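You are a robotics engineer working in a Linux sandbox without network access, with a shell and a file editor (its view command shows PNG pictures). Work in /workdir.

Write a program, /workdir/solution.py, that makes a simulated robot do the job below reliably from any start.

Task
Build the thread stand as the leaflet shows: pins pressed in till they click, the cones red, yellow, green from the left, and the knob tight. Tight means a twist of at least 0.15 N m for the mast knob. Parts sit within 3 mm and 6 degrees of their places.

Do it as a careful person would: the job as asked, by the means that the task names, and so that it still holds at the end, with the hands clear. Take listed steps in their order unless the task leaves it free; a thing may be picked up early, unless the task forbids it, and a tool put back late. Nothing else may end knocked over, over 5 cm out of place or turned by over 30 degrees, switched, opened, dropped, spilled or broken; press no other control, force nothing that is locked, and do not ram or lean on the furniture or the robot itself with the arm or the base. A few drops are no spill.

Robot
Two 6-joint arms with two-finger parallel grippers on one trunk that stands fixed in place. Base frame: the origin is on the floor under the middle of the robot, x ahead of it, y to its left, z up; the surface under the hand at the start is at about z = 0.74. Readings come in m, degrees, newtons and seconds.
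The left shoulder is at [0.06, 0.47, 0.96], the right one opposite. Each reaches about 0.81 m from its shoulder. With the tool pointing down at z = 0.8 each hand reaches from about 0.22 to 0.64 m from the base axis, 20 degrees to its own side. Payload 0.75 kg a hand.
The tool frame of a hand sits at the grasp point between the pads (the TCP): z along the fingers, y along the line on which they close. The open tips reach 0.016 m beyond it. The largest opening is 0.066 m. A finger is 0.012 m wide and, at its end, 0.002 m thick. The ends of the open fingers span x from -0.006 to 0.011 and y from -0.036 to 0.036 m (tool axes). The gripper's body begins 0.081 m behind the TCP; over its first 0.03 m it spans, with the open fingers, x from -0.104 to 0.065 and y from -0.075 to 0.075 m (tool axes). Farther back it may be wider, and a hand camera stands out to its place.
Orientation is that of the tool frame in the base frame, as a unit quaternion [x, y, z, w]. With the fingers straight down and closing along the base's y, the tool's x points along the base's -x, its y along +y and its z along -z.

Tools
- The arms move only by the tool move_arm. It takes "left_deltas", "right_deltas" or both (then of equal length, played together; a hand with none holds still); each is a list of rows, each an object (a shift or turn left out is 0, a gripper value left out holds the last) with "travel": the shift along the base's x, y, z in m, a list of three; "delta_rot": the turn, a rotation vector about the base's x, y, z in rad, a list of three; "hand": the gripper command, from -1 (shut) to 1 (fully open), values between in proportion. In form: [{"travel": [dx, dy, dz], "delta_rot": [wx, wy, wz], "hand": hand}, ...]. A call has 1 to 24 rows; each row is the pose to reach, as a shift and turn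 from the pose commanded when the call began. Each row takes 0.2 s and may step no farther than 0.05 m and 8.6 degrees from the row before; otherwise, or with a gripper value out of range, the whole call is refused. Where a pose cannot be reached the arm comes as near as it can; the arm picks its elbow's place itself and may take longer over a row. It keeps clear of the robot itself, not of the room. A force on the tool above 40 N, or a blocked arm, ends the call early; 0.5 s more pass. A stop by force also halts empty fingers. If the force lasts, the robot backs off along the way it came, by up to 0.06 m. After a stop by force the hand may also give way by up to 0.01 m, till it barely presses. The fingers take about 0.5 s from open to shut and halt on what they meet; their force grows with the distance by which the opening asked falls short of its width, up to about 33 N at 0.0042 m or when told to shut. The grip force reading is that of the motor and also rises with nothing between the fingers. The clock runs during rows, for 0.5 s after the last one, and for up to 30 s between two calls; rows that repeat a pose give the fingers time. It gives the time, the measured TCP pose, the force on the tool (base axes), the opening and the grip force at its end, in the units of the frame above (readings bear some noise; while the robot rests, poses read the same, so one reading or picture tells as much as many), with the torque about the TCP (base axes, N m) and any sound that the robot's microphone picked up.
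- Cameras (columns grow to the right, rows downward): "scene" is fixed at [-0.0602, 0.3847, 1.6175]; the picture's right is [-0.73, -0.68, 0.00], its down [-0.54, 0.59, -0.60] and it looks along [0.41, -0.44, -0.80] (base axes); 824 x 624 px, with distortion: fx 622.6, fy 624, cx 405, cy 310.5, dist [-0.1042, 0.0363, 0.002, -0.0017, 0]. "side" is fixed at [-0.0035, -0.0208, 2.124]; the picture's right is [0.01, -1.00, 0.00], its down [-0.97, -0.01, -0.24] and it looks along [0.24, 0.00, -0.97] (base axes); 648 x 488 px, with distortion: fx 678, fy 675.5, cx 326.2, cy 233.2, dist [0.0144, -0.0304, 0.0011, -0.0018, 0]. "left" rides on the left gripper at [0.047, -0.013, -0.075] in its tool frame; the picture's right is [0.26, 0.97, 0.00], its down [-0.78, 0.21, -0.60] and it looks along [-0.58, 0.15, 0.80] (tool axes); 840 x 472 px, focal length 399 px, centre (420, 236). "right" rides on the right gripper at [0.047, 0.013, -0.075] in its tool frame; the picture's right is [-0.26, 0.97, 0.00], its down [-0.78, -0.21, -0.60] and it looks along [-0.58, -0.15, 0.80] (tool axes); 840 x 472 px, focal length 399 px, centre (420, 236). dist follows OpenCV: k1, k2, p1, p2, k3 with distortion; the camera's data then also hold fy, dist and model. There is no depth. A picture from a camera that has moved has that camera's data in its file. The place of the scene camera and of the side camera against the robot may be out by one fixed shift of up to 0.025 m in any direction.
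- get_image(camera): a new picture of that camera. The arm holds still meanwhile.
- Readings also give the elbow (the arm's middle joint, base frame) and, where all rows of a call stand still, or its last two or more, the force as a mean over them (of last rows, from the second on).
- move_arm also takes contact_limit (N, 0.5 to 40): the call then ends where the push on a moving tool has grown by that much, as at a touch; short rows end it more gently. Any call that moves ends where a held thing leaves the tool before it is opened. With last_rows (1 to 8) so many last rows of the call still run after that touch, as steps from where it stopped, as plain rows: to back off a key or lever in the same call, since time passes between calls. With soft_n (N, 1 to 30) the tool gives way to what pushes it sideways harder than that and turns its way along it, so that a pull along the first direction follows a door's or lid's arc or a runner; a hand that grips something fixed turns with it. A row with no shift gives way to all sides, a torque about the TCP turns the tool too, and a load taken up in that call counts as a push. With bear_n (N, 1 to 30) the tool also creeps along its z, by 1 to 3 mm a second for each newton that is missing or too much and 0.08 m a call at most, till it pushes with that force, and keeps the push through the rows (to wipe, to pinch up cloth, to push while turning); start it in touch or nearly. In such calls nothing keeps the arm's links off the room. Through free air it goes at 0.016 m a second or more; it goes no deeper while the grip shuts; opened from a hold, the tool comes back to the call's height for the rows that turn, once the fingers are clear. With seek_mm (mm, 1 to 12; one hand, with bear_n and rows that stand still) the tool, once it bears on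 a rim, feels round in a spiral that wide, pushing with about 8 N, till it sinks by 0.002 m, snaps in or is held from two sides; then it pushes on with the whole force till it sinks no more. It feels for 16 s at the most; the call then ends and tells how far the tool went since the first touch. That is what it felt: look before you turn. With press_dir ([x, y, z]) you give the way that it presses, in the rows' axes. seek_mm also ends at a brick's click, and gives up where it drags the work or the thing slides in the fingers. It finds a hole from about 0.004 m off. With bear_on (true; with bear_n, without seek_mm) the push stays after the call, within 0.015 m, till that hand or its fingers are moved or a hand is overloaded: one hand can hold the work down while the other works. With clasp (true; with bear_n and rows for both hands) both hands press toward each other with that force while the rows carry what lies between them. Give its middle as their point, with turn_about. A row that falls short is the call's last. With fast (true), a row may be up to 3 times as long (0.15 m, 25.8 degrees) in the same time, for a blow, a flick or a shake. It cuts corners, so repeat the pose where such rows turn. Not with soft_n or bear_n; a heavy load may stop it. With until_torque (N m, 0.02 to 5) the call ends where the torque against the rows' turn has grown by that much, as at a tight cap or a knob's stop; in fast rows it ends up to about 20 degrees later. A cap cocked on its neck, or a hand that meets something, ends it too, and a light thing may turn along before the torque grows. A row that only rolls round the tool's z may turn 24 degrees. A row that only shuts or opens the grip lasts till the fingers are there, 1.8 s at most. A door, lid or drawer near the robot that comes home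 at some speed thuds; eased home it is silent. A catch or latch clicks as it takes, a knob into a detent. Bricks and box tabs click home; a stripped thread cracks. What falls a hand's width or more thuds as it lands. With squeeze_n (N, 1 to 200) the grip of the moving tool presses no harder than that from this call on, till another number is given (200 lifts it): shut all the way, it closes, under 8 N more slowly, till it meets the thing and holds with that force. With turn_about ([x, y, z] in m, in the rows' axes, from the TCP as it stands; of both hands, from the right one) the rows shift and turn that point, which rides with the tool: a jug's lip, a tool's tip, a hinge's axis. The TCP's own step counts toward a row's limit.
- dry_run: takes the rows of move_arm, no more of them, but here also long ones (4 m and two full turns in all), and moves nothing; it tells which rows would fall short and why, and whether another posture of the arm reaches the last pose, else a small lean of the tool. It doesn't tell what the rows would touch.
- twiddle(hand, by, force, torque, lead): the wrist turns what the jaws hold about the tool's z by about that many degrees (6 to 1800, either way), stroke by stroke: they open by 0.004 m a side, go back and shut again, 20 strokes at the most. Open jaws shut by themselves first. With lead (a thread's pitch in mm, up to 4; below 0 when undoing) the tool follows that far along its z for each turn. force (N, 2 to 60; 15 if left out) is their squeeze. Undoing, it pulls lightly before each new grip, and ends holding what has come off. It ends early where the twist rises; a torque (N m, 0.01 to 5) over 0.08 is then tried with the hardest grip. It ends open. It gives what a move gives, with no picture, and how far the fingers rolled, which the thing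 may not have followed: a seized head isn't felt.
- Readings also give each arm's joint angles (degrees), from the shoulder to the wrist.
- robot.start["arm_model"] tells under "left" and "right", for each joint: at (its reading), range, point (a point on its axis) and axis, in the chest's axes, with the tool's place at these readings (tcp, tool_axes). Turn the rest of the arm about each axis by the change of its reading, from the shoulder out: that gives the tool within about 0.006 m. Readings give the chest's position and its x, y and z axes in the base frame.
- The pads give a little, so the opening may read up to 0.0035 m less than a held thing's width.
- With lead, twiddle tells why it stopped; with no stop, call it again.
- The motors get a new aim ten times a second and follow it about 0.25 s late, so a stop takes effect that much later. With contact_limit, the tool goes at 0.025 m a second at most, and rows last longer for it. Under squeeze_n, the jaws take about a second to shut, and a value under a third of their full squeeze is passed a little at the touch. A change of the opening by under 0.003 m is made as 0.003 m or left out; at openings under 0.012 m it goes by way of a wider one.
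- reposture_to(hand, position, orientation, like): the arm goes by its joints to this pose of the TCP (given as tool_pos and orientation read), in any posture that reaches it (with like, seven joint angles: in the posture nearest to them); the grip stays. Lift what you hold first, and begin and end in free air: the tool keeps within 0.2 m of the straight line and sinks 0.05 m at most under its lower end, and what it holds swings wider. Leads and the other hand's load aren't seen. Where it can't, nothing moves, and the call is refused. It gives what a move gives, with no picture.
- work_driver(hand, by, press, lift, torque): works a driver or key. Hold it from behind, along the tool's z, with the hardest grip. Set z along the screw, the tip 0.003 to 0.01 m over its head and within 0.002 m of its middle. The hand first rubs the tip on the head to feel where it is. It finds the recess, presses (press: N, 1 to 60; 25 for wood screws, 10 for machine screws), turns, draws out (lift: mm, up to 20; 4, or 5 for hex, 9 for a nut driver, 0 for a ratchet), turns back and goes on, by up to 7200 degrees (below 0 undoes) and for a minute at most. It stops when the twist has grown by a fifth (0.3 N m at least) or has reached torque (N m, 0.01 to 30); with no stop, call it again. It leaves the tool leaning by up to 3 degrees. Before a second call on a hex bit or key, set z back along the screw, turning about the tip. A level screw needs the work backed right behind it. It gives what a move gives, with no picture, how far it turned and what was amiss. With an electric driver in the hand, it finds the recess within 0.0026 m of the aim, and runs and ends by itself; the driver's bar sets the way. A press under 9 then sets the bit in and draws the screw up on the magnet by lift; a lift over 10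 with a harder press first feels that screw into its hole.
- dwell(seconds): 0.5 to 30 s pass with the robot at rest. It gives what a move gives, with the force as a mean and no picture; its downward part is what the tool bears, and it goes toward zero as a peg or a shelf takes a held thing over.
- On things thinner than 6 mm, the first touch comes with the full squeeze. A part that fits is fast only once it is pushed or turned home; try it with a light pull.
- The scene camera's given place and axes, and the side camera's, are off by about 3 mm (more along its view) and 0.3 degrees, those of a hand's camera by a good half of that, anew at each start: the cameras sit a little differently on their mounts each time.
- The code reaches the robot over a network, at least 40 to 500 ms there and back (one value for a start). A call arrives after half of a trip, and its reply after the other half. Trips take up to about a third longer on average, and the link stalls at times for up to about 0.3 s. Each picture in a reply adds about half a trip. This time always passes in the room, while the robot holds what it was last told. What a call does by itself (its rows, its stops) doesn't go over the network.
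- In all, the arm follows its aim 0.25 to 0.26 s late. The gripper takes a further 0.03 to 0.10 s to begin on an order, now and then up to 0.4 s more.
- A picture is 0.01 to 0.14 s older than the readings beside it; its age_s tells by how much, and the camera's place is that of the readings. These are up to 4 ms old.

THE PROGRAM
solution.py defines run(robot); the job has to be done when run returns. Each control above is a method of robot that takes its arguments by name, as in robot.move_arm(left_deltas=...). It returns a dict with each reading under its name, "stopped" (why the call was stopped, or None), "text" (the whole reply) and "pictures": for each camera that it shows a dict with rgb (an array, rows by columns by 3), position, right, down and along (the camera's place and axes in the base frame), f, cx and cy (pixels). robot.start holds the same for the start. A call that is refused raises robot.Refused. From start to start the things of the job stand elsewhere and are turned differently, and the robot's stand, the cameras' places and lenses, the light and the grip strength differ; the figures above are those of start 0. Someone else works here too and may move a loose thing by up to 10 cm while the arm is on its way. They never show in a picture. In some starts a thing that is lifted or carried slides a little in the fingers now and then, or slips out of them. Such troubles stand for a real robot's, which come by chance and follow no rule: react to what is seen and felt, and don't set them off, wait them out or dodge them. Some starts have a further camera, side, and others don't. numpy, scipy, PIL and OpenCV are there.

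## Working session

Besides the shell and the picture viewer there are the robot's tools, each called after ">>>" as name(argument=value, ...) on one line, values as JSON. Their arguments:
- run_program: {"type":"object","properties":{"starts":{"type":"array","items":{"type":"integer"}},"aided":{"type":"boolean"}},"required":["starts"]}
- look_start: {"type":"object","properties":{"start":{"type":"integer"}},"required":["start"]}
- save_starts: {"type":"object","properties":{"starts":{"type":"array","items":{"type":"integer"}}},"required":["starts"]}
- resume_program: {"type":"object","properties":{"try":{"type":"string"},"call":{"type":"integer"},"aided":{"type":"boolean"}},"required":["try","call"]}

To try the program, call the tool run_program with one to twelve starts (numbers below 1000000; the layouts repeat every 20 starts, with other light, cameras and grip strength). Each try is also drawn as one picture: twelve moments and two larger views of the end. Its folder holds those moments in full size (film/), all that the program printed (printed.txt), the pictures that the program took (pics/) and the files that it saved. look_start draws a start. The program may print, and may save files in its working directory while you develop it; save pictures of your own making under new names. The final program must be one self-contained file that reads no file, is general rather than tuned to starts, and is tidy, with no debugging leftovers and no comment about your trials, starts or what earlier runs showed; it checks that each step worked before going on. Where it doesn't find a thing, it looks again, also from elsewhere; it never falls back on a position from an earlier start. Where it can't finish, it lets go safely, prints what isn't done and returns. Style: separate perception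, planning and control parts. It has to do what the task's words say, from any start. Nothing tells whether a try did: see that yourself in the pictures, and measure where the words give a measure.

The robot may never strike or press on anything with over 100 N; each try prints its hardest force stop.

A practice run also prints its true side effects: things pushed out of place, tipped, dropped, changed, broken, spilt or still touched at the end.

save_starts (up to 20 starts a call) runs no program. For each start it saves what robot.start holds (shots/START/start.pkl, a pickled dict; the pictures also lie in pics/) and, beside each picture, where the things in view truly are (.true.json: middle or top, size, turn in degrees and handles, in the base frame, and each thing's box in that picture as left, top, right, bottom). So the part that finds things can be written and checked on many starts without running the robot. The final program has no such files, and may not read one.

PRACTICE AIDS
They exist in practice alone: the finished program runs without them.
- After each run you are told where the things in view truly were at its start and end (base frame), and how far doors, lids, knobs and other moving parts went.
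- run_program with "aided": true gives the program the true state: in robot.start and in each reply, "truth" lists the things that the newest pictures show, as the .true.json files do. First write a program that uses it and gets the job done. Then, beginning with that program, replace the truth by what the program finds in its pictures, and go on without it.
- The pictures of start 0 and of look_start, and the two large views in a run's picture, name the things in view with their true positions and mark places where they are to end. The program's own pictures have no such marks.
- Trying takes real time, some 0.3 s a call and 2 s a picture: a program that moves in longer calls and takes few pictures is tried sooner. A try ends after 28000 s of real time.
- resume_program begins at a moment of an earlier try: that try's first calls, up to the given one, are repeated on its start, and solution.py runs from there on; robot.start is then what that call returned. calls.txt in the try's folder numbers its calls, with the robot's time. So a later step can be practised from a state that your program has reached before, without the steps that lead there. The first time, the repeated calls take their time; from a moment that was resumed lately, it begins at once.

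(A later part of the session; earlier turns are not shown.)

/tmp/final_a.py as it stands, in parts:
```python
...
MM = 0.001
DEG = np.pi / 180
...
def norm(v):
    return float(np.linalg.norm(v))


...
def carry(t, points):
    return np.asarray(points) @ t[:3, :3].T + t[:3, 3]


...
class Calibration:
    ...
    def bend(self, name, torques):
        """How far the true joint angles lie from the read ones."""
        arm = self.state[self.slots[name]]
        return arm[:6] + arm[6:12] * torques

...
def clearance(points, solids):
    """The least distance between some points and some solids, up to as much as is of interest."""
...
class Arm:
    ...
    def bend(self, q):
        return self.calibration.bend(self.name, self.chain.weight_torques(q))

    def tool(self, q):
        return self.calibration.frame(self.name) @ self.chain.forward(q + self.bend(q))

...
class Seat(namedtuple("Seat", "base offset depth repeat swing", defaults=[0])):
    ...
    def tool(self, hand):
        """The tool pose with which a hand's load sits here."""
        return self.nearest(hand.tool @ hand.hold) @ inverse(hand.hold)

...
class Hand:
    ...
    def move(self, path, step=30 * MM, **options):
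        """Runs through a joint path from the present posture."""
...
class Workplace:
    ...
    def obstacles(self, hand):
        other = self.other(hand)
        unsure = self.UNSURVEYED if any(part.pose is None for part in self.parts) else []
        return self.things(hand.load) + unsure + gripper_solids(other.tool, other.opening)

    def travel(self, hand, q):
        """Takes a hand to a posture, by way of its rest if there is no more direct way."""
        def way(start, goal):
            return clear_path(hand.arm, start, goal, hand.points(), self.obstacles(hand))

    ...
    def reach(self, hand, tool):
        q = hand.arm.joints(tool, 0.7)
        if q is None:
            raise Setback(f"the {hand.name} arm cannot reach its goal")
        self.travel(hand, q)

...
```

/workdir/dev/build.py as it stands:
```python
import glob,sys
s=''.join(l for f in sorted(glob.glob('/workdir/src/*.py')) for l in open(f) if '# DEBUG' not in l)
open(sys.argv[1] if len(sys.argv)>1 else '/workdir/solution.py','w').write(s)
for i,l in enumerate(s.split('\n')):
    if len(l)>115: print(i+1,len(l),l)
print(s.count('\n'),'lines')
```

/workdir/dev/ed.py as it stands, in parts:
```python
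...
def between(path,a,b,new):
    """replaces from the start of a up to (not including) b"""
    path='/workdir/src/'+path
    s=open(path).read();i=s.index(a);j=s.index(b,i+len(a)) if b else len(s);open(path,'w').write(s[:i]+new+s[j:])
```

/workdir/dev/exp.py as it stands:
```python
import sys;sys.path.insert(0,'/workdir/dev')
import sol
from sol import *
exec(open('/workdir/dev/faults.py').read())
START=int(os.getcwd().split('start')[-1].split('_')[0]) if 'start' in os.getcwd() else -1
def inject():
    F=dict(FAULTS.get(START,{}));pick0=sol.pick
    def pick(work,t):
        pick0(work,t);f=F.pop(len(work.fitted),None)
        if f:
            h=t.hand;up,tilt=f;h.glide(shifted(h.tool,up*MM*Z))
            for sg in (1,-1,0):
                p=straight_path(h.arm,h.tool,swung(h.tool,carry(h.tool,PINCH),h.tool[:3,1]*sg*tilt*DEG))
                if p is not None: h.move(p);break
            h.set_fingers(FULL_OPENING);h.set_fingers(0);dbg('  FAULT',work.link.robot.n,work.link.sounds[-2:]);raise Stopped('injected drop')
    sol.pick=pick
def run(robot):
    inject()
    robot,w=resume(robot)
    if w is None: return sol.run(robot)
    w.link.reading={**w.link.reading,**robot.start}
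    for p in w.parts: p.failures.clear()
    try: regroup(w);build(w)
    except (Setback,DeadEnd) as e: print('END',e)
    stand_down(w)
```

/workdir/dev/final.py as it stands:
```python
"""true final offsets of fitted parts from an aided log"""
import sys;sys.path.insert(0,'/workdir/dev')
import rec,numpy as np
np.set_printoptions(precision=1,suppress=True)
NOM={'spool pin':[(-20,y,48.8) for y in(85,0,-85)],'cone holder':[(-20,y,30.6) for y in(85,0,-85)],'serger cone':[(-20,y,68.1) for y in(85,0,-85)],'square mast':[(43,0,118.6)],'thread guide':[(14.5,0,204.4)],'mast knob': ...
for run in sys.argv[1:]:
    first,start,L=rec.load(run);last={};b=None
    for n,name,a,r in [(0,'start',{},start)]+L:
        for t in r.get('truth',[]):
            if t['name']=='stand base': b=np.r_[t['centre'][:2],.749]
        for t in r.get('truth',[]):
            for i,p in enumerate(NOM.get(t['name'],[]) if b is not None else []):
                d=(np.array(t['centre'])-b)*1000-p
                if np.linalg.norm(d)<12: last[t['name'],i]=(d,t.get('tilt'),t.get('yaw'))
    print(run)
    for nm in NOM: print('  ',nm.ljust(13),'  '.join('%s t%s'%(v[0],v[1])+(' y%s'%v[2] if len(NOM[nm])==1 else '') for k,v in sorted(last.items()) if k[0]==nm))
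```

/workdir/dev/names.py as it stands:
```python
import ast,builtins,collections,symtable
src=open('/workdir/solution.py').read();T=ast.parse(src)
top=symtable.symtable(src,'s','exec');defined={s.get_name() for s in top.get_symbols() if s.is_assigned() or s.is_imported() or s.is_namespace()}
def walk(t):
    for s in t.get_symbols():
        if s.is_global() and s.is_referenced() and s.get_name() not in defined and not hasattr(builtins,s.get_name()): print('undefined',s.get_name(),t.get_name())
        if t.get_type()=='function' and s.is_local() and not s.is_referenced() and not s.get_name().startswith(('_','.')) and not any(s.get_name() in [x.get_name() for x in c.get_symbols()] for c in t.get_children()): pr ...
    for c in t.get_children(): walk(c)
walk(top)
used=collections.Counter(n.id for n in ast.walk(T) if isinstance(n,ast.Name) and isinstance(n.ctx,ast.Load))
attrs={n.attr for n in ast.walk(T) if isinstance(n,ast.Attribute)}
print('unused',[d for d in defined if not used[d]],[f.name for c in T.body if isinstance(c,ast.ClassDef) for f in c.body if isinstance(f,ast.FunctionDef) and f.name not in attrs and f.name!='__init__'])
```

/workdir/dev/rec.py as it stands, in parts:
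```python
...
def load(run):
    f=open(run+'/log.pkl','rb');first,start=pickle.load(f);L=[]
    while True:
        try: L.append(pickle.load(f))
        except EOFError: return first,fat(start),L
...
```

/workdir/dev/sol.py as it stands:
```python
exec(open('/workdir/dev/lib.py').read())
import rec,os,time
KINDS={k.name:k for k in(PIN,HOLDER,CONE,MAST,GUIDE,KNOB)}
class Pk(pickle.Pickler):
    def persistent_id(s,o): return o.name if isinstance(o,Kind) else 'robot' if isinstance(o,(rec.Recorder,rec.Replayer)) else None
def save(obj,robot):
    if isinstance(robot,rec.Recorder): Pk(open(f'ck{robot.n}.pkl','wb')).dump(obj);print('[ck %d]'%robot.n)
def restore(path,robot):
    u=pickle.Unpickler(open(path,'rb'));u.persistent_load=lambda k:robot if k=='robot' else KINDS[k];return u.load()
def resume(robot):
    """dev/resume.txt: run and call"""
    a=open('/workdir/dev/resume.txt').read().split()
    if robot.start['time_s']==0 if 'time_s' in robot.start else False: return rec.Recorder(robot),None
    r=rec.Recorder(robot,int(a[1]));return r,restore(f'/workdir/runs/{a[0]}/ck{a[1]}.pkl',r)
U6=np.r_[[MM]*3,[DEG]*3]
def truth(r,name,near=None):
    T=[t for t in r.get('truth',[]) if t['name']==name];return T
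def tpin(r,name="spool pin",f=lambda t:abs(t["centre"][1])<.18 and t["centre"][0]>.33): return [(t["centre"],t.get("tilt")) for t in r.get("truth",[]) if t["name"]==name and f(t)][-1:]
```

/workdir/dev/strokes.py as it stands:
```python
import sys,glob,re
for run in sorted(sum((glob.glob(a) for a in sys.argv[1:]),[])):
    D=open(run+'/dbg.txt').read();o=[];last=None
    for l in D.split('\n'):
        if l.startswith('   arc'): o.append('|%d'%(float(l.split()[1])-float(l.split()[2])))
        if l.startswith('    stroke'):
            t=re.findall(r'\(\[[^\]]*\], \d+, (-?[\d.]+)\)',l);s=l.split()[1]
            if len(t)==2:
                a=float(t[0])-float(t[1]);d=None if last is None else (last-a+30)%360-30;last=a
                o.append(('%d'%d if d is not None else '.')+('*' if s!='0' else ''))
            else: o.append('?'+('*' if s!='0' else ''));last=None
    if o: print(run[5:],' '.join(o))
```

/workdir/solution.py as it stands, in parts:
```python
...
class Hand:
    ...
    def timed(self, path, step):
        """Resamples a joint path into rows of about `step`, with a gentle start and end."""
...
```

```bash
cd /workdir; python - <<'E'
import sys;sys.path.insert(0,'dev')
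from ed import *
between('40_planning.py','def clear_path(','Vantage = namedtuple','''# Turns of the joints by which a path may bend. The plain ones lift the arm and draw it in.
PLAIN_DETOURS = np.radians([(0, -lift - draw, draw, 0, lift, 0) for lift, draw in (
    (0, 0), (4, 0), (8, 0), (14, 0), (22, 0), (22, 25), (32, 0), (32, 30), (45, 30))])
ODD_DETOURS = np.radians(np.random.default_rng(0).normal([0, -28, 5, 0, 20, 0], [8, 8, 14, 12, 14, 12], (60, 6)))


def clear_path(arm, start, goal, points, solids, detours=PLAIN_DETOURS, margin=14 * MM):
    """Joint angles that take the points of a hand from one posture to another past the solids, or None.

    The path makes the first of some detours that is clear. Near its two ends it may be as tight as
    they are themselves.
    """
    def room(q):
        return clearance(carry(arm.tool(q), points), solids)

    at_ends = [min(room(q), margin) - 2 * MM for q in (start, goal)]
    for detour in detours:
        parts = np.linspace(0, 1, max(25, int(norm(detour) / (0.8 * DEG))))
        ease = np.clip(np.minimum(parts, 1 - parts) / 0.2, 0, 1)
        allowed = (1 - ease) * np.where(parts < 0.5, *at_ends) + ease * margin
        along = np.clip((parts - 0.12) / 0.76, 0, 1) if detour.any() else parts
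        path = np.clip(start + np.outer(along, goal - start) + np.outer(ease, detour),
                       arm.LOWEST - arm.SLACK, arm.HIGHEST + arm.SLACK)
        if all(room(q) > least for q, least in zip(path[1:-1], allowed[1:-1])):
            return path
    return None


''')
between('70_job.py','    def travel(self, hand, q):','    def reach(','''    def travel(self, hand, q):
        """Takes a hand to a posture, by way of its rest or by an odd detour if there is no plainer way."""
        points, solids = hand.points(), self.obstacles(hand)
        for detours, stops in product((PLAIN_DETOURS, ODD_DETOURS), ([hand.q, q], [hand.q, self.REST, q])):
            legs = [clear_path(hand.arm, *ends, points, solids, detours) for ends in zip(stops, stops[1:])]
            if all(leg is not None for leg in legs):
                break
        for leg in legs:
            hand.move(leg, (28 if hand.load else 42) * MM)

''')
E
python dev/build.py /tmp/final_b.py; diff /tmp/final_a.py /tmp/final_b.py; grep -n "clear_path(" src/*.py; echo "046_start30 836" > dev/resume.txt; echo "exec(open('/workdir/dev/exp.py').read())" > solution.py
```

```text
2368 lines
1087,1088c1087,1090
< def clear_path(arm, start, goal, points, solids, margin=14 * MM):
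<     """Joint angles that take the points of a hand from one posture to another past the solids.
---
> # Turns of the joints by which a path may bend. The plain ones lift the arm and draw it in.
> PLAIN_DETOURS = np.radians([(0, -lift - draw, draw, 0, lift, 0) for lift, draw in (
>     (0, 0), (4, 0), (8, 0), (14, 0), (22, 0), (22, 25), (32, 0), (32, 30), (45, 30))])
> ODD_DETOURS = np.radians(np.random.default_rng(0).normal([0, -28, 5, 0, 20, 0], [8, 8, 14, 12, 14, 12], (60, 6)))
1090,1091c1092,1097
<     The arm lifts and draws in on the way as far as it has to. Near the two ends the path may be
<     as tight as they are themselves.
---
> 
> def clear_path(arm, start, goal, points, solids, detours=PLAIN_DETOURS, margin=14 * MM):
>     """Joint angles that take the points of a hand from one posture to another past the solids, or None.
> 
>     The path makes the first of some detours that is clear. Near its two ends it may be as tight as
>     they are themselves.
1096,1103c1102,1107
<     parts = np.linspace(0, 1, 25)
<     ease = np.clip(np.minimum(parts, 1 - parts) / 0.2, 0, 1)
<     allowed = np.where(parts < 0.5, min(room(start), margin), min(room(goal), margin)) - 2 * MM
<     allowed = allowed + ease * (margin - allowed)
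<     detours = np.radians([(0, 0), (4, 0), (8, 0), (14, 0), (22, 0), (22, 25), (32, 0), (32, 30), (45, 30)])
<     for lift, draw in detours:
<         along = np.clip((parts - 0.12) / 0.76, 0, 1) if lift else parts
<         detour = np.array([0, -lift - draw, draw, 0, lift, 0])
---
>     at_ends = [min(room(q), margin) - 2 * MM for q in (start, goal)]
>     for detour in detours:
>         parts = np.linspace(0, 1, max(25, int(norm(detour) / (0.8 * DEG))))
>         ease = np.clip(np.minimum(parts, 1 - parts) / 0.2, 0, 1)
>         allowed = (1 - ease) * np.where(parts < 0.5, *at_ends) + ease * margin
>         along = np.clip((parts - 0.12) / 0.76, 0, 1) if detour.any() else parts
1652,1658c1656,1661
<         """Takes a hand to a posture, by way of its rest if there is no more direct way."""
<         def way(start, goal):
<             return clear_path(hand.arm, start, goal, hand.points(), self.obstacles(hand))
< 
<         legs = [way(hand.q, q)]
<         if legs[0] is None:
<             legs = [way(hand.q, self.REST), way(self.REST, q)]
---
>         """Takes a hand to a posture, by way of its rest or by an odd detour if there is no plainer way."""
>         points, solids = hand.points(), self.obstacles(hand)
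>         for detours, stops in product((PLAIN_DETOURS, ODD_DETOURS), ([hand.q, q], [hand.q, self.REST, q])):
>             legs = [clear_path(hand.arm, *ends, points, solids, detours) for ends in zip(stops, stops[1:])]
>             if all(leg is not None for leg in legs):
>                 break
2069a2073,2074
>     HOP = 12 * MM                                         # by which it rises for the way back
> 
2083,2084c2088,2089
<     def swing(self, angle, step, **options):
<         goal = shifted(self.seat.turned(self.tool, angle), max(self.height, 0) * self.seat.axis)
---
>     def swing(self, angle, step, lift=0, **options):
>         goal = shifted(self.seat.turned(self.tool, angle), (max(self.height, 0) + lift) * self.seat.axis)
2099a2105
>         """Opens the fingers, swings them back well above the guide, and grips the knob again."""
2101c2107,2109
<         goal = self.swing(self.start, 40 * MM)
---
>         self.hand.glide(shifted(self.hand.tool, self.HOP * self.seat.axis), 8 * MM)
>         self.swing(self.start, 40 * MM, self.HOP)
>         goal = self.swing(self.start, 8 * MM)
src/40_planning.py:90:def clear_path(arm, start, goal, points, solids, detours=PLAIN_DETOURS, margin=14 * MM):
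src/70_job.py:81:            legs = [clear_path(hand.arm, *ends, points, solids, detours) for ends in zip(stops, stops[1:])]
src/80_steps.py:92:            path = clear_path(watcher.arm, watcher.q, best.q, watcher.points(), work.obstacles(watcher))
```

>>> resume_program(try="046_start30", call=836, aided=true)

```text
start 30: the program ran to its end; ended at 2087 s after 395 calls; force stops 0; side effects: none; picture: runs/047_start30/film.png
truly, at the start (base frame, m): cone holder middle [0.422, -0.213, 0.764], turned 138.0 degrees; serger cone middle [0.43, 0.247, 0.801], turned 130.0 degrees; cone holder middle [0.43, -0.277, 0.764], turned -74.0 degrees; serger cone middle [0.52, 0.29, 0.801], turned -90.0 degrees; cone holder middle [0.397, -0.349, 0.764], turned -90.0 degrees; serger cone middle [0.32, 0.192, 0.801], turned -147.0 degrees; square mast middle [0.48, -0.288, 0.766], turned -2.0 degrees; thread guide middle [0.559, -0.285, 0.763], turned 90.0 degrees; spool pin middle [0.32, -0.22, 0.795], turned -90.0 degrees; spool pin middle [0.32, -0.28, 0.795], turned -90.0 degrees; spool pin middle [0.32, -0.34, 0.795], turned -90.0 degrees; mast knob middle [0.33, 0.29, 0.757], turned -90.0 degrees; stand base middle [0.422, -0.02, 0.772], turned -90.0 degrees; cone stand board middle [0.43, -0.02, 0.751], turned -90.0 degrees; thread stand leaflet middle [0.675, -0.02, 0.883], turned -90.0 degrees
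truly, at the end (base frame, m): cone holder middle [0.402, 0.066, 0.78], turned 107.0 degrees; serger cone middle [0.401, 0.065, 0.817], turned 117.0 degrees; cone holder middle [0.402, -0.02, 0.78], turned -160.0 degrees; serger cone middle [0.402, -0.018, 0.817], turned -134.0 degrees; cone holder middle [0.401, -0.105, 0.78], turned -41.0 degrees; serger cone middle [0.401, -0.106, 0.817], turned -178.0 degrees; square mast middle [0.465, -0.02, 0.868], turned 0.0 degrees; thread guide middle [0.435, -0.02, 0.954], turned -91.0 degrees; spool pin middle [0.402, 0.065, 0.798], turned -17.0 degrees; spool pin middle [0.402, -0.02, 0.798], turned -45.0 degrees; spool pin middle [0.402, -0.105, 0.798], turned -77.0 degrees; mast knob middle [0.465, -0.02, 0.967], turned 154.0 degrees; orange t-shirt middle [0.421, 0.526, 0.777], its own corners (two of the hem, then the upper outer ends) [[0.425, 0.447, 0.746], [0.417, 0.519, 0.746], [0.519, 0.575, 0.746], [0.344, 0.471, 0.746]], the middle of its top edge [0.444, 0.61, 0.75], 20% lying open; dryer basket middle [0.43, 0.523, 0.785], turned 0.0 degrees
Setback: the right arm stopped in row 10 (right hand): the held thing left the tool; the commanded pose is now the measured one
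```

```bash
cd /workdir; cp /tmp/final_a.py solution.py; d=runs/$(ls runs | tail -1); echo $d; grep -n "STEP\|SETBACK\|fetch\|arc\|found" $d/dbg.txt | cut -c1-170; python dev/final.py $d; python dev/strokes.py $d
```

```text
runs/047_start30
1:STEP 10 thread guide 840 1294.4
2:  fetch thread guide right 1.15 0.92 [ 30.6   55.19  58.84 -16.    79.03 -54.23] [ 39.25  37.88  53.85  20.16  74.57 126.48] 
5:  SETBACK 855 the right arm stopped in row 10 (right hand): the held thing left the tool; the commanded pose is now the measured one
7:   found thread guide 0.85 [  99.39 -210.03   10.09] 4.4010596588427635 s002
8:  fetch thread guide right 3.79 1.59 [ 31.36  58.55  52.8  -14.73  88.12 135.89] [ 41.28  42.98  46.49  25.92  71.02 -52.67] 
36:STEP 11 knob 941 1485.6
37:  fetch knob left 1.99 0.0 [ 32.77  20.71 125.27   1.94  34.45   2.97] [ 61.95  42.15  82.39   1.89  55.68 -27.75] ('relay', array([-136.,   56.,    0.]), array([0., 0
38:  fetch knob right 1.99 0.77 [ 61.21  42.66  84.84  21.21  34.42 -43.08] [ 45.03  37.66  51.4    8.63  69.9  -16.49] 
79:   arc 45.0 -45.0 7.836383026842975
runs/047_start30
   spool pin     [0.  0.  0.2] t0  [0.  0.  0.2] t0  [0.  0.  0.2] t0
   cone holder   [0.  1.  0.4] t0  [0.  0.  0.4] t0  [-1.   0.   0.4] t0
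   serger cone   [-1.   0.  -0.1] t0  [ 0.   2.  -0.1] t0  [-1.  -1.  -0.1] t0
   square mast   [0.  0.  0.4] t0 y0.0
   thread guide  [-1.5  0.   0.6] t0 y-91.0
   mast knob     [0.  0.  1.3] t0 y154.0
047_start30 |90 . 91 89 89 90 89 90 88 95 89 90 88 89 90 90 89 90 89 90 90 90 89 90 90 68 7* 0*
```

```bash
cd /workdir; cat > /tmp/np3.py <<'E'
import sys;sys.path.insert(0,'/workdir/dev')
import sol
from sol import *
for n in (935,969,1007):
    w=restore('/tmp/w%d.pkl'%n,None);goal=pickle.load(open('/tmp/goal%d.pkl'%n,'rb'));h=w.hands[0]
    pts,S=h.points(),w.obstacles(h);legs=[];h.move=lambda p,step:legs.append(p)
    t=time.time();w.travel(h,goal);t=time.time()-t
    for p in legs:
        rows=np.vstack([p[:1],h.timed(list(p),28*MM)])
        fine=np.array([np.interp(np.arange(0,len(rows)-1,.2),np.arange(len(rows)),a) for a in rows.T]).T
        print(n,len(legs),'leg(s), planned in %.1f s,'%t,len(rows),'rows, least room %.1f mm'%(min(clearance(carry(h.arm.tool(q),pts),S) for q in fine)/MM),'end',np.abs(p[-1]-goal).max())
E
python /tmp/np3.py; python dev/build.py; python dev/names.py; python -m py_compile solution.py && cp solution.py /tmp/final_b.py; md5sum solution.py; grep -n -i "dbg\|debug\|truth\|open(\|workdir" solution.py; rm -rf /tmp/src_048; cp -r src /tmp/src_048
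```

```text
935 1 leg(s), planned in 0.3 s, 42 rows, least room 16.3 mm end 1.1102230246251565e-16
969 1 leg(s), planned in 0.3 s, 42 rows, least room 17.8 mm end 0.0
1007 1 leg(s), planned in 0.3 s, 42 rows, least room 17.0 mm end 0.0
2368 lines
unused local step surface_points
unused local opening gripper_points
unused local finger gripper_points
unused local centre rectangle
unused local step rectangle
unused local count flanks
unused local t placed
unused local self sample
unused local shape fit_shape
unused local opening finger_shape
unused local eye lambda
unused local score spot
unused local random fit_leaning
unused local swing fit_leaning
unused local across clearance
unused local centre clearance
unused local reach clearance
unused local arm straight_path
unused local tilts grasps
unused local bearings grasps
unused local grasp grasps
unused local self timed
unused local pace timed
unused local kind loose
unused local colour loose
unused local without things
unused local points travel
unused local solids travel
unused local detours travel
unused local in_use watch
unused [] []
29511ac97dd4530c169d2cd164f84f87  solution.py
```

>>> run_program(starts=[48,49,50,51,52,53,54,55,56,57])

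```text
start 48: the program ran to its end; ended at 1764 s after 1092 calls; force stops 0; side effects: none; picture: runs/048_start48/film.png
truly, at the start (base frame, m): cone holder middle [0.337, -0.144, 0.764], turned -117.0 degrees; serger cone middle [0.441, 0.237, 0.801], turned 26.0 degrees; cone holder middle [0.345, -0.24, 0.764], turned -90.0 degrees; serger cone middle [0.529, 0.316, 0.801], turned 30.0 degrees; cone holder middle [0.345, -0.31, 0.764], turned -90.0 degrees; serger cone middle [0.328, 0.252, 0.801], turned -148.0 degrees; square mast middle [0.43, -0.238, 0.766], turned 2.0 degrees; thread guide middle [0.509, -0.235, 0.763], turned 90.0 degrees; spool pin middle [0.27, -0.17, 0.795], turned -90.0 degrees; spool pin middle [0.27, -0.23, 0.795], turned -90.0 degrees; spool pin middle [0.27, -0.29, 0.795], turned -90.0 degrees; mast knob middle [0.332, 0.338, 0.757], turned -138.0 degrees; stand base middle [0.372, 0.03, 0.772], turned -90.0 degrees; cone stand board middle [0.38, 0.03, 0.751], turned -90.0 degrees; thread stand leaflet middle [0.625, 0.03, 0.883], turned -90.0 degrees
truly, at the end (base frame, m): cone holder middle [0.353, 0.03, 0.78], turned -119.0 degrees; serger cone middle [0.352, 0.116, 0.817], turned -8.0 degrees; cone holder middle [0.352, 0.115, 0.78], turned 167.0 degrees; serger cone middle [0.351, 0.03, 0.817], turned 2.0 degrees; cone holder middle [0.352, -0.054, 0.78], turned -73.0 degrees; serger cone middle [0.351, -0.056, 0.817], turned -104.0 degrees; square mast middle [0.415, 0.03, 0.868], turned 0.0 degrees; thread guide middle [0.386, 0.03, 0.954], turned -90.0 degrees; spool pin middle [0.352, 0.115, 0.798], turned -153.0 degrees; spool pin middle [0.352, 0.03, 0.798], turned -134.0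 degrees; spool pin middle [0.352, -0.055, 0.798], turned -77.0 degrees; mast knob middle [0.415, 0.03, 0.967], turned 71.0 degrees; orange t-shirt middle [0.371, 0.576, 0.777], its own corners (two of the hem, then the upper outer ends) [[0.375, 0.497, 0.746], [0.367, 0.569, 0.746], [0.469, 0.625, 0.746], [0.294, 0.521, 0.746]], the middle of its top edge [0.394, 0.66, 0.75], 20% lying open; dryer basket middle [0.38, 0.573, 0.785], turned 0.0 degrees
Setback: the green cone is 2.3 mm and 0 degrees off
The thread stand is built.

start 49: the program ran to its end; ended at 1753 s after 985 calls; force stops 0; side effects: none; picture: runs/048_start49/film.png
truly, at the start (base frame, m): cone holder middle [0.414, -0.111, 0.764], turned 36.0 degrees; serger cone middle [0.484, 0.286, 0.801], turned 85.0 degrees; cone holder middle [0.389, -0.198, 0.764], turned -70.0 degrees; serger cone middle [0.52, 0.39, 0.801], turned -90.0 degrees; cone holder middle [0.395, -0.26, 0.764], turned -90.0 degrees; serger cone middle [0.327, 0.273, 0.801], turned -14.0 degrees; square mast middle [0.48, -0.188, 0.766], turned 1.0 degrees; thread guide middle [0.559, -0.185, 0.763], turned 90.0 degrees; spool pin middle [0.32, -0.12, 0.795], turned -90.0 degrees; spool pin middle [0.32, -0.18, 0.795], turned -90.0 degrees; spool pin middle [0.32, -0.24, 0.795], turned -90.0 degrees; mast knob middle [0.437, 0.406, 0.757], turned -86.0 degrees; stand base middle [0.422, 0.08, 0.772], turned -90.0 degrees; cone stand board middle [0.43, 0.08, 0.751], turned -90.0 degrees; thread stand leaflet middle [0.675, 0.08, 0.883], turned -90.0 degrees
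truly, at the end (base frame, m): cone holder middle [0.403, 0.081, 0.78], turned 103.0 degrees; serger cone middle [0.403, 0.165, 0.817], turned 64.0 degrees; cone holder middle [0.402, -0.004, 0.78], turned -118.0 degrees; serger cone middle [0.402, 0.08, 0.817], turned -119.0 degrees; cone holder middle [0.402, 0.165, 0.78], turned -90.0 degrees; serger cone middle [0.402, -0.004, 0.817], turned 32.0 degrees; square mast middle [0.465, 0.08, 0.868], turned 90.0 degrees; thread guide middle [0.436, 0.081, 0.954], turned -91.0 degrees; spool pin middle [0.402, 0.165, 0.798], turned -123.0 degrees; spool pin middle [0.402, 0.08, 0.798], turned -133.0 degrees; spool pin middle [0.402, -0.005, 0.798], turned -120.0 degrees; mast knob middle [0.465, 0.08, 0.967], turned 105.0 degrees; orange t-shirt middle [0.421, 0.626, 0.777], its own corners (two of the hem, then the upper outer ends) [[0.425, 0.547, 0.746], [0.417, 0.619, 0.746], [0.519, 0.675, 0.746], [0.344, 0.571, 0.746]], the middle of its top edge [0.444, 0.71, 0.75], 20% lying open; dryer basket middle [0.43, 0.623, 0.785], turned 0.0 degrees
The thread stand is built.

start 50: the program ran to its end; ended at 1847 s after 1146 calls; force stops 0; side effects: none; picture: runs/048_start50/film.png
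truly, at the start (base frame, m): cone holder middle [0.422, -0.213, 0.764], turned 138.0 degrees; serger cone middle [0.43, 0.247, 0.801], turned 130.0 degrees; cone holder middle [0.43, -0.277, 0.764], turned -74.0 degrees; serger cone middle [0.52, 0.29, 0.801], turned -90.0 degrees; cone holder middle [0.397, -0.349, 0.764], turned -90.0 degrees; serger cone middle [0.32, 0.192, 0.801], turned -147.0 degrees; square mast middle [0.48, -0.288, 0.766], turned -2.0 degrees; thread guide middle [0.559, -0.285, 0.763], turned 90.0 degrees; spool pin middle [0.32, -0.22, 0.795], turned -90.0 degrees; spool pin middle [0.32, -0.28, 0.795], turned -90.0 degrees; spool pin middle [0.32, -0.34, 0.795], turned -90.0 degrees; mast knob middle [0.33, 0.29, 0.757], turned -90.0 degrees; stand base middle [0.422, -0.02, 0.772], turned -90.0 degrees; cone stand board middle [0.43, -0.02, 0.751], turned -90.0 degrees; thread stand leaflet middle [0.675, -0.02, 0.883], turned -90.0 degrees
truly, at the end (base frame, m): cone holder middle [0.402, 0.066, 0.78], turned 109.0 degrees; serger cone middle [0.402, 0.066, 0.817], turned 117.0 degrees; cone holder middle [0.402, -0.019, 0.78], turned -83.0 degrees; serger cone middle [0.401, -0.019, 0.817], turned -136.0 degrees; cone holder middle [0.402, -0.104, 0.78], turned -51.0 degrees; serger cone middle [0.402, -0.105, 0.817], turned -179.0 degrees; square mast middle [0.465, -0.02, 0.868], turned -1.0 degrees; thread guide middle [0.436, -0.02, 0.954], turned -90.0 degrees; spool pin middle [0.402, 0.065, 0.798], turned -17.0 degrees; spool pin middle [0.402, -0.02, 0.798], turned -77.0 degrees; spool pin middle [0.402, -0.105, 0.798], turned -76.0 degrees; mast knob middle [0.465, -0.02, 0.967], turned 157.0 degrees; orange t-shirt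 middle [0.421, 0.526, 0.777], its own corners (two of the hem, then the upper outer ends) [[0.425, 0.447, 0.746], [0.417, 0.519, 0.746], [0.519, 0.575, 0.746], [0.344, 0.471, 0.746]], the middle of its top edge [0.444, 0.61, 0.75], 20% lying open; dryer basket middle [0.43, 0.523, 0.785], turned 0.0 degrees
The thread stand is built.

start 51: the program ran to its end; ended at 1973 s after 1192 calls; force stops 0; side effects: none; picture: runs/048_start51/film.png
truly, at the start (base frame, m): cone holder middle [0.345, -0.12, 0.764], turned -90.0 degrees; serger cone middle [0.419, 0.291, 0.801], turned -167.0 degrees; cone holder middle [0.345, -0.19, 0.764], turned -90.0 degrees; serger cone middle [0.462, 0.405, 0.801], turned -63.0 degrees; cone holder middle [0.315, -0.273, 0.764], turned -100.0 degrees; serger cone middle [0.276, 0.315, 0.801], turned 171.0 degrees; square mast middle [0.43, -0.188, 0.766], turned -1.0 degrees; thread guide middle [0.509, -0.185, 0.763], turned 90.0 degrees; spool pin middle [0.27, -0.12, 0.795], turned -90.0 degrees; spool pin middle [0.27, -0.18, 0.795], turned -90.0 degrees; spool pin middle [0.27, -0.24, 0.795], turned -90.0 degrees; mast knob middle [0.334, 0.401, 0.757], turned 39.0 degrees; stand base middle [0.372, 0.08, 0.772], turned -90.0 degrees; cone stand board middle [0.38, 0.08, 0.751], turned -90.0 degrees; thread stand leaflet middle [0.625, 0.08, 0.883], turned -90.0 degrees
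truly, at the end (base frame, m): cone holder middle [0.352, 0.081, 0.78], turned -165.0 degrees; serger cone middle [0.353, 0.165, 0.817], turned 177.0 degrees; cone holder middle [0.353, 0.165, 0.78], turned 178.0 degrees; serger cone middle [0.352, 0.081, 0.817], turned -106.0 degrees; cone holder middle [0.352, -0.004, 0.78], turned -74.0 degrees; serger cone middle [0.352, -0.003, 0.817], turned -129.0 degrees; square mast middle [0.415, 0.08, 0.868], turned 87.0 degrees; thread guide middle [0.386, 0.078, 0.954], turned -87.0 degrees; spool pin middle [0.352, 0.165, 0.798], turned -105.0 degrees; spool pin middle [0.352, 0.08, 0.798], turned -152.0 degrees; spool pin middle [0.352, -0.005, 0.798], turned -74.0 degrees; mast knob middle [0.415, 0.08, 0.967], turned -130.0 degrees; orange t-shirt middle [0.371, 0.626, 0.777], its own corners (two of the hem, then the upper outer ends) [[0.375, 0.547, 0.746], [0.367, 0.619, 0.746], [0.469, 0.675, 0.746], [0.294, 0.571, 0.746]], the middle of its top edge [0.394, 0.71, 0.75], 20% lying open; dryer basket middle [0.38, 0.623, 0.785], turned 0.0 degrees
Setback: the yellow cone is 1.7 mm and 2 degrees off
The thread stand is built.

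start 52: the program ran to its end; ended at 1780 s after 1004 calls; force stops 0; side effects: none; picture: runs/048_start52/film.png
truly, at the start (base frame, m): cone holder middle [0.343, -0.15, 0.764], turned -176.0 degrees; serger cone middle [0.365, 0.309, 0.801], turned -59.0 degrees; cone holder middle [0.345, -0.24, 0.764], turned -90.0 degrees; serger cone middle [0.47, 0.34, 0.801], turned -90.0 degrees; cone holder middle [0.345, -0.31, 0.764], turned -90.0 degrees; serger cone middle [0.269, 0.242, 0.801], turned -108.0 degrees; square mast middle [0.43, -0.238, 0.766], turned -2.0 degrees; thread guide middle [0.509, -0.235, 0.763], turned 90.0 degrees; spool pin middle [0.27, -0.17, 0.795], turned -90.0 degrees; spool pin middle [0.27, -0.23, 0.795], turned -90.0 degrees; spool pin middle [0.27, -0.29, 0.795], turned -90.0 degrees; mast knob middle [0.28, 0.34, 0.757], turned -90.0 degrees; stand base middle [0.372, 0.03, 0.772], turned -90.0 degrees; cone stand board middle [0.38, 0.03, 0.751], turned -90.0 degrees; thread stand leaflet middle [0.625, 0.03, 0.883], turned -90.0 degrees
truly, at the end (base frame, m): cone holder middle [0.353, 0.03, 0.78], turned -110.0 degrees; serger cone middle [0.352, 0.116, 0.817], turned -74.0 degrees; cone holder middle [0.353, 0.114, 0.78], turned -135.0 degrees; serger cone middle [0.352, 0.03, 0.817], turned -135.0 degrees; cone holder middle [0.352, -0.054, 0.78], turned -78.0 degrees; serger cone middle [0.352, -0.054, 0.817], turned -168.0 degrees; square mast middle [0.415, 0.03, 0.868], turned 0.0 degrees; thread guide middle [0.386, 0.031, 0.954], turned -92.0 degrees; spool pin middle [0.352, 0.115, 0.798], turned -153.0 degrees; spool pin middle [0.352, 0.03, 0.798], turned -16.0 degrees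; spool pin middle [0.352, -0.055, 0.798], turned -75.0 degrees; mast knob middle [0.415, 0.03, 0.967], turned 107.0 degrees; orange t-shirt middle [0.371, 0.576, 0.777], its own corners (two of the hem, then the upper outer ends) [[0.375, 0.497, 0.746], [0.367, 0.569, 0.746], [0.469, 0.625, 0.746], [0.294, 0.521, 0.746]], the middle of its top edge [0.394, 0.66, 0.75], 20% lying open; dryer basket middle [0.38, 0.573, 0.785], turned 0.0 degrees
The thread stand is built.

start 53: the program ran to its end; ended at 2084 s after 1302 calls; force stops 1, the hardest at 40 N; side effects: none; picture: runs/048_start53/film.png
truly, at the start (base frame, m): cone holder middle [0.395, -0.22, 0.764], turned -90.0 degrees; serger cone middle [0.425, 0.178, 0.801], turned -90.0 degrees; cone holder middle [0.395, -0.29, 0.764], turned -90.0 degrees; serger cone middle [0.52, 0.29, 0.801], turned -90.0 degrees; cone holder middle [0.395, -0.36, 0.764], turned -90.0 degrees; serger cone middle [0.34, 0.2, 0.801], turned -90.0 degrees; square mast middle [0.48, -0.288, 0.766], turned 0.0 degrees; thread guide middle [0.559, -0.285, 0.763], turned 90.0 degrees; spool pin middle [0.32, -0.22, 0.795], turned -90.0 degrees; spool pin middle [0.32, -0.28, 0.795], turned -90.0 degrees; spool pin middle [0.32, -0.34, 0.795], turned -90.0 degrees; mast knob middle [0.332, 0.309, 0.757], turned 120.0 degrees; stand base middle [0.422, -0.02, 0.772], turned -90.0 degrees; cone stand board middle [0.43, -0.02, 0.751], turned -90.0 degrees; thread stand leaflet middle [0.675, -0.02, 0.883], turned -90.0 degrees
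truly, at the end (base frame, m): cone holder middle [0.403, 0.065, 0.78], turned 14.0 degrees; serger cone middle [0.402, 0.065, 0.817], turned -105.0 degrees; cone holder middle [0.402, -0.019, 0.78], turned 45.0 degrees; serger cone middle [0.402, -0.02, 0.817], turned -74.0 degrees; cone holder middle [0.402, -0.105, 0.78], turned -41.0 degrees; serger cone middle [0.402, -0.104, 0.817], turned -121.0 degrees; square mast middle [0.465, -0.02, 0.868], turned 90.0 degrees; thread guide middle [0.436, -0.019, 0.954], turned -92.0 degrees; spool pin middle [0.402, 0.065, 0.798], turned -133.0 degrees; spool pin middle [0.402, -0.02, 0.798], turned -120.0 degrees; spool pin middle [0.402, -0.105, 0.798], turned -78.0 degrees; mast knob middle [0.465, -0.02, 0.967], turned -15.0 degrees; orange t-shirt middle [0.421, 0.526, 0.777], its own corners (two of the hem, then the upper outer ends) [[0.425, 0.447, 0.746], [0.417, 0.519, 0.746], [0.519, 0.575, 0.746], [0.344, 0.471, 0.746]], the middle of its top edge [0.444, 0.61, 0.75], 20% lying open; dryer basket middle [0.43, 0.523, 0.785], turned 0.0 degrees
Setback: the right arm stopped in row 2 (right hand): the force on the tool passed its limit at 40 N (the readings are from after the stop); the commanded pose is now the measured one
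Setback: the yellow cone is not where it should be
Setback: the yellow cone is 2.6 mm and 1 degrees off
Setback: the knob does not go on
The thread stand is built.

start 54: the program ran to its end; ended at 1742 s after 1068 calls; force stops 0; side effects: none; picture: runs/048_start54/film.png
truly, at the start (base frame, m): cone holder middle [0.345, -0.12, 0.764], turned -90.0 degrees; serger cone middle [0.409, 0.277, 0.801], turned 149.0 degrees; cone holder middle [0.329, -0.174, 0.764], turned -179.0 degrees; serger cone middle [0.543, 0.386, 0.801], turned 42.0 degrees; cone holder middle [0.373, -0.262, 0.764], turned -111.0 degrees; serger cone middle [0.29, 0.3, 0.801], turned -90.0 degrees; square mast middle [0.43, -0.188, 0.766], turned 1.0 degrees; thread guide middle [0.509, -0.185, 0.763], turned 90.0 degrees; spool pin middle [0.27, -0.12, 0.795], turned -90.0 degrees; spool pin middle [0.27, -0.18, 0.795], turned -90.0 degrees; spool pin middle [0.27, -0.24, 0.795], turned -90.0 degrees; mast knob middle [0.385, 0.39, 0.757], turned -18.0 degrees; stand base middle [0.372, 0.08, 0.772], turned -90.0 degrees; cone stand board middle [0.38, 0.08, 0.751], turned -90.0 degrees; thread stand leaflet middle [0.625, 0.08, 0.883], turned -90.0 degrees
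truly, at the end (base frame, m): cone holder middle [0.353, 0.08, 0.78], turned -32.0 degrees; serger cone middle [0.352, 0.165, 0.817], turned 135.0 degrees; cone holder middle [0.353, 0.165, 0.78], turned 92.0 degrees; serger cone middle [0.352, 0.08, 0.817], turned -19.0 degrees; cone holder middle [0.352, -0.004, 0.78], turned -76.0 degrees; serger cone middle [0.352, -0.003, 0.817], turned -150.0 degrees; square mast middle [0.415, 0.08, 0.868], turned 93.0 degrees; thread guide middle [0.386, 0.081, 0.954], turned -92.0 degrees; spool pin middle [0.352, 0.165, 0.798], turned -11.0 degrees; spool pin middle [0.352, 0.08, 0.798], turned -135.0 degrees; spool pin middle [0.352, -0.005, 0.798], turned -77.0 degrees; mast knob middle [0.415, 0.08, 0.967], turned -178.0 degrees; orange t-shirt middle [0.371, 0.626, 0.777], its own corners (two of the hem, then the upper outer ends) [[0.375, 0.547, 0.746], [0.367, 0.619, 0.746], [0.469, 0.675, 0.746], [0.294, 0.571, 0.746]], the middle of its top edge [0.394, 0.71, 0.75], 20% lying open; dryer basket middle [0.38, 0.623, 0.785], turned 0.0 degrees
The thread stand is built.

start 55: the program ran to its end; ended at 1614 s after 1004 calls; force stops 1, the hardest at 40 N; side effects: none; picture: runs/048_start55/film.png
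truly, at the start (base frame, m): cone holder middle [0.366, -0.111, 0.764], turned 75.0 degrees; serger cone middle [0.376, 0.278, 0.801], turned 180.0 degrees; cone holder middle [0.317, -0.19, 0.764], turned 170.0 degrees; serger cone middle [0.465, 0.344, 0.801], turned 57.0 degrees; cone holder middle [0.367, -0.261, 0.764], turned -139.0 degrees; serger cone middle [0.288, 0.27, 0.801], turned 100.0 degrees; square mast middle [0.43, -0.188, 0.766], turned 3.0 degrees; thread guide middle [0.509, -0.185, 0.763], turned 90.0 degrees; spool pin middle [0.27, -0.12, 0.795], turned -90.0 degrees; spool pin middle [0.27, -0.18, 0.795], turned -90.0 degrees; spool pin middle [0.27, -0.24, 0.795], turned -90.0 degrees; mast knob middle [0.273, 0.41, 0.757], turned 30.0 degrees; stand base middle [0.372, 0.08, 0.772], turned -90.0 degrees; cone stand board middle [0.38, 0.08, 0.751], turned -90.0 degrees; thread stand leaflet middle [0.625, 0.08, 0.883], turned -90.0 degrees
truly, at the end (base frame, m): cone holder middle [0.352, 0.081, 0.78], turned 148.0 degrees; serger cone middle [0.353, 0.164, 0.817], turned 166.0 degrees; cone holder middle [0.353, 0.164, 0.78], turned 135.0 degrees; serger cone middle [0.353, 0.08, 0.817], turned 26.0 degrees; cone holder middle [0.352, -0.004, 0.78], turned -124.0 degrees; serger cone middle [0.351, -0.004, 0.817], turned 71.0 degrees; square mast middle [0.415, 0.08, 0.868], turned 89.0 degrees; thread guide middle [0.386, 0.08, 0.954], turned -90.0 degrees; spool pin middle [0.352, 0.165, 0.798], turned -27.0 degrees; spool pin middle [0.352, 0.08, 0.798], turned -32.0 degrees; spool pin middle [0.352, -0.005, 0.798], turned -76.0 degrees; mast knob middle [0.415, 0.08, 0.967], turned 99.0 degrees; orange t-shirt middle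 [0.371, 0.626, 0.777], its own corners (two of the hem, then the upper outer ends) [[0.375, 0.547, 0.746], [0.367, 0.619, 0.746], [0.469, 0.675, 0.746], [0.294, 0.571, 0.746]], the middle of its top edge [0.394, 0.71, 0.75], 20% lying open; dryer basket middle [0.38, 0.623, 0.785], turned 0.0 degrees
Setback: the left arm stopped in row 2 (left hand): the force on the tool passed its limit at 40 N (the readings are from after the stop); the commanded pose is now the measured one
The thread stand is built.

start 56: the program ran to its end; ended at 1530 s after 780 calls; force stops 0; side effects: none; picture: runs/048_start56/film.png
truly, at the start (base frame, m): cone holder middle [0.345, -0.17, 0.764], turned -90.0 degrees; serger cone middle [0.385, 0.284, 0.801], turned 106.0 degrees; cone holder middle [0.345, -0.24, 0.764], turned -90.0 degrees; serger cone middle [0.491, 0.325, 0.801], turned 87.0 degrees; cone holder middle [0.345, -0.31, 0.764], turned -90.0 degrees; serger cone middle [0.282, 0.223, 0.801], turned 33.0 degrees; square mast middle [0.43, -0.238, 0.766], turned 0.0 degrees; thread guide middle [0.509, -0.235, 0.763], turned 90.0 degrees; spool pin middle [0.27, -0.17, 0.795], turned -90.0 degrees; spool pin middle [0.27, -0.23, 0.795], turned -90.0 degrees; spool pin middle [0.27, -0.29, 0.795], turned -90.0 degrees; mast knob middle [0.307, 0.351, 0.757], turned -79.0 degrees; stand base middle [0.372, 0.03, 0.772], turned -90.0 degrees; cone stand board middle [0.38, 0.03, 0.751], turned -90.0 degrees; thread stand leaflet middle [0.625, 0.03, 0.883], turned -90.0 degrees
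truly, at the end (base frame, m): cone holder middle [0.353, 0.031, 0.78], turned -29.0 degrees; serger cone middle [0.391, 0.405, 0.772], turned -162.0 degrees; cone holder middle [0.353, 0.114, 0.78], turned -136.0 degrees; serger cone middle [0.491, 0.325, 0.801], turned 87.0 degrees; cone holder middle [0.352, -0.054, 0.78], turned -74.0 degrees; serger cone middle [0.282, 0.223, 0.801], turned 33.0 degrees; square mast middle [0.43, -0.238, 0.766], turned -26.0 degrees; thread guide middle [0.509, -0.235, 0.763], turned 90.0 degrees; spool pin middle [0.352, 0.115, 0.798], turned -30.0 degrees; spool pin middle [0.353, 0.032, 0.798], turned -74.0 degrees; spool pin middle [0.353, -0.054, 0.798], turned -77.0 degrees; mast knob middle [0.307, 0.351, 0.757], turned -79.0 degrees; orange t-shirt middle [0.371, 0.582, 0.777], its own corners (two of the hem, then the upper outer ends) [[0.376, 0.502, 0.746], [0.367, 0.575, 0.746], [0.469, 0.631, 0.746], [0.294, 0.526, 0.746]], the middle of its top edge [0.394, 0.666, 0.75], 21% lying open; dryer basket middle [0.38, 0.578, 0.785], turned 0.0 degrees
Setback: the red cone is not where it should be
Setback: no hand can bring the red cone to its place
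Setback: no hand can bring the red cone to its place
Setback: no hand can bring the red cone to its place
Setback: no hand can bring the red cone to its place
Setback: no hand can bring the red cone to its place
Setback: no hand can bring the red cone to its place
Setback: no hand can bring the red cone to its place
Setback: no hand can bring the red cone to its place
Setback: no hand can bring the red cone to its place
Not finished, as the red cone could not be fitted. Not fitted: red cone, yellow cone, green cone, thread guide, mast, knob.

start 57: the program ran to its end; ended at 2239 s after 1142 calls; force stops 0; side effects: none; picture: runs/048_start57/film.png
truly, at the start (base frame, m): cone holder middle [0.377, -0.163, 0.764], turned -4.0 degrees; serger cone middle [0.38, 0.25, 0.801], turned -90.0 degrees; cone holder middle [0.324, -0.247, 0.764], turned -54.0 degrees; serger cone middle [0.465, 0.301, 0.801], turned 140.0 degrees; cone holder middle [0.348, -0.338, 0.764], turned 93.0 degrees; serger cone middle [0.29, 0.25, 0.801], turned -90.0 degrees; square mast middle [0.43, -0.238, 0.766], turned 2.0 degrees; thread guide middle [0.509, -0.235, 0.763], turned 90.0 degrees; spool pin middle [0.27, -0.17, 0.795], turned -90.0 degrees; spool pin middle [0.27, -0.23, 0.795], turned -90.0 degrees; spool pin middle [0.27, -0.29, 0.795], turned -90.0 degrees; mast knob middle [0.35, 0.32, 0.757], turned -91.0 degrees; stand base middle [0.372, 0.03, 0.772], turned -90.0 degrees; cone stand board middle [0.38, 0.03, 0.751], turned -90.0 degrees; thread stand leaflet middle [0.625, 0.03, 0.883], turned -90.0 degrees
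truly, at the end (base frame, m): cone holder middle [0.352, 0.03, 0.78], turned 60.0 degrees; serger cone middle [0.352, 0.115, 0.817], turned -105.0 degrees; cone holder middle [0.353, 0.115, 0.78], turned -45.0 degrees; serger cone middle [0.352, 0.031, 0.817], turned 100.0 degrees; cone holder middle [0.352, -0.054, 0.78], turned 105.0 degrees; serger cone middle [0.353, -0.055, 0.817], turned -164.0 degrees; square mast middle [0.415, 0.03, 0.868], turned 3.0 degrees; thread guide middle [0.386, 0.031, 0.954], turned -93.0 degrees; spool pin middle [0.352, 0.115, 0.798], turned -134.0 degrees; spool pin middle [0.352, 0.03, 0.798], turned -80.0 degrees; spool pin middle [0.352, -0.055, 0.798], turned -61.0 degrees; mast knob middle [0.415, 0.03, 0.967], turned 126.0 degrees; orange t-shirt middle [0.371, 0.576, 0.777], its own corners (two of the hem, then the upper outer ends) [[0.375, 0.497, 0.746], [0.367, 0.569, 0.746], [0.469, 0.625, 0.746], [0.294, 0.521, 0.746]], the middle of its top edge [0.394, 0.66, 0.75], 20% lying open; dryer basket middle [0.38, 0.573, 0.785], turned 0.0 degrees
Setback: the green cone is 2.6 mm and 1 degrees off
The thread stand is built.
```

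```bash
cd /workdir; for s in 56 53 55; do echo == $s; paste <(grep get_image runs/048_start$s/calls.txt | awk '{print $1}') <(ls runs/048_start$s/pics | grep png | grep -v '^000' | sed 's/.png//' | sort -n) | awk '{printf "%s=%s ", $1, $2}' | sed 's/_left/L/g;s/_right/R/g' | cut -c150-$([ $s = 56 ] && echo 900 || echo 620); echo; done; ls runs/048_start56/film
```

```text
== 56
8=062R 61=078L 64=082L 65=083R 100=123L 101=124R 128=154L 131=158R 135=162R 148=177L 151=180L 152=181R 180=211L 181=212R 205=238L 208=242R 212=246R 225=260L 228=264L 229=265R 251=288L 252=289R 278=316R 281=320L 285=324R 298=338L 300=340L 301=341R 314=355L 315=356R 319=360L 332=374R 335=377R 336=378L 372=416L 373=417R 378=422R 391=436L 394=439L 395=440R 441=488L 442=489R 447=494R 460=508L 463=511L 464=512R 500=549L 501=550R 506=555L 512=562L 514=564L 516=566L 518=568L 520=570L 522=572L 525=575R 527=577R 529=579R 531=581R 533=583R 535=585R 542=593L 544=595L 546=597L 548=599L 550=601L 552=603L 555=606R 557=608R 559=610R 561=612R 563=614R 565=617R 572=624L 574=626L 576=628L 578=631L 580=633L 582=635L 585=638R 587=640R 589=642R 591=644R 593=646R 

== 53
9=063R 62=079L 64=082L 65=083R 114=138L 115=139R 138=165L 141=168R 145=173R 158=188L 160=190L 161=191R 188=220L 189=221R 217=251R 220=254L 224=259R 237=273L 240=276L 241=277R 275=313L 276=314R 314=354R 328=369L 332=374L 333=375R 365=408L 366=409R 370=414R 384=428L 387=432L 388=433R 425=471L 426=472R 431=477R 444=491L 446=493L 447=494R 483=531L 484=532R 489=538L 502=551R 505=554R 506=555L 547=598L 548=599R 552=603L 558=609L 560=611L 562=613L 564=615L 566=617L 568=619L

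== 55
49=062L 62=079R 64=081R 65=082L 87=107L 88=108R 113=136L 116=140R 120=144R 133=159L 136=163L 137=164R 155=183L 156=184R 193=225R 206=239L 208=241L 209=242R 244=279L 245=280R 272=309R 275=312L 279=317R 293=332L 295=334L 296=335R 309=348L 310=349R 315=355L 328=369R 330=371R 331=372L 361=403L 362=404R 367=410R 380=423L 384=428L 385=429R 416=461L 417=462R 422=467R 435=481L 438=484L 439=485R 474=521L 475=522R 480=528L 493=541R 495=543R 496=544L 536=585L 537=586R 541=591L 

00_0s.png
01_41s.png
02_114s.png
03_163s.png
04_225s.png
05_352s.png
06_485s.png
07_739s.png
08_890s.png
09_1047s.png
10_1364s.png
11_1530s.png
```

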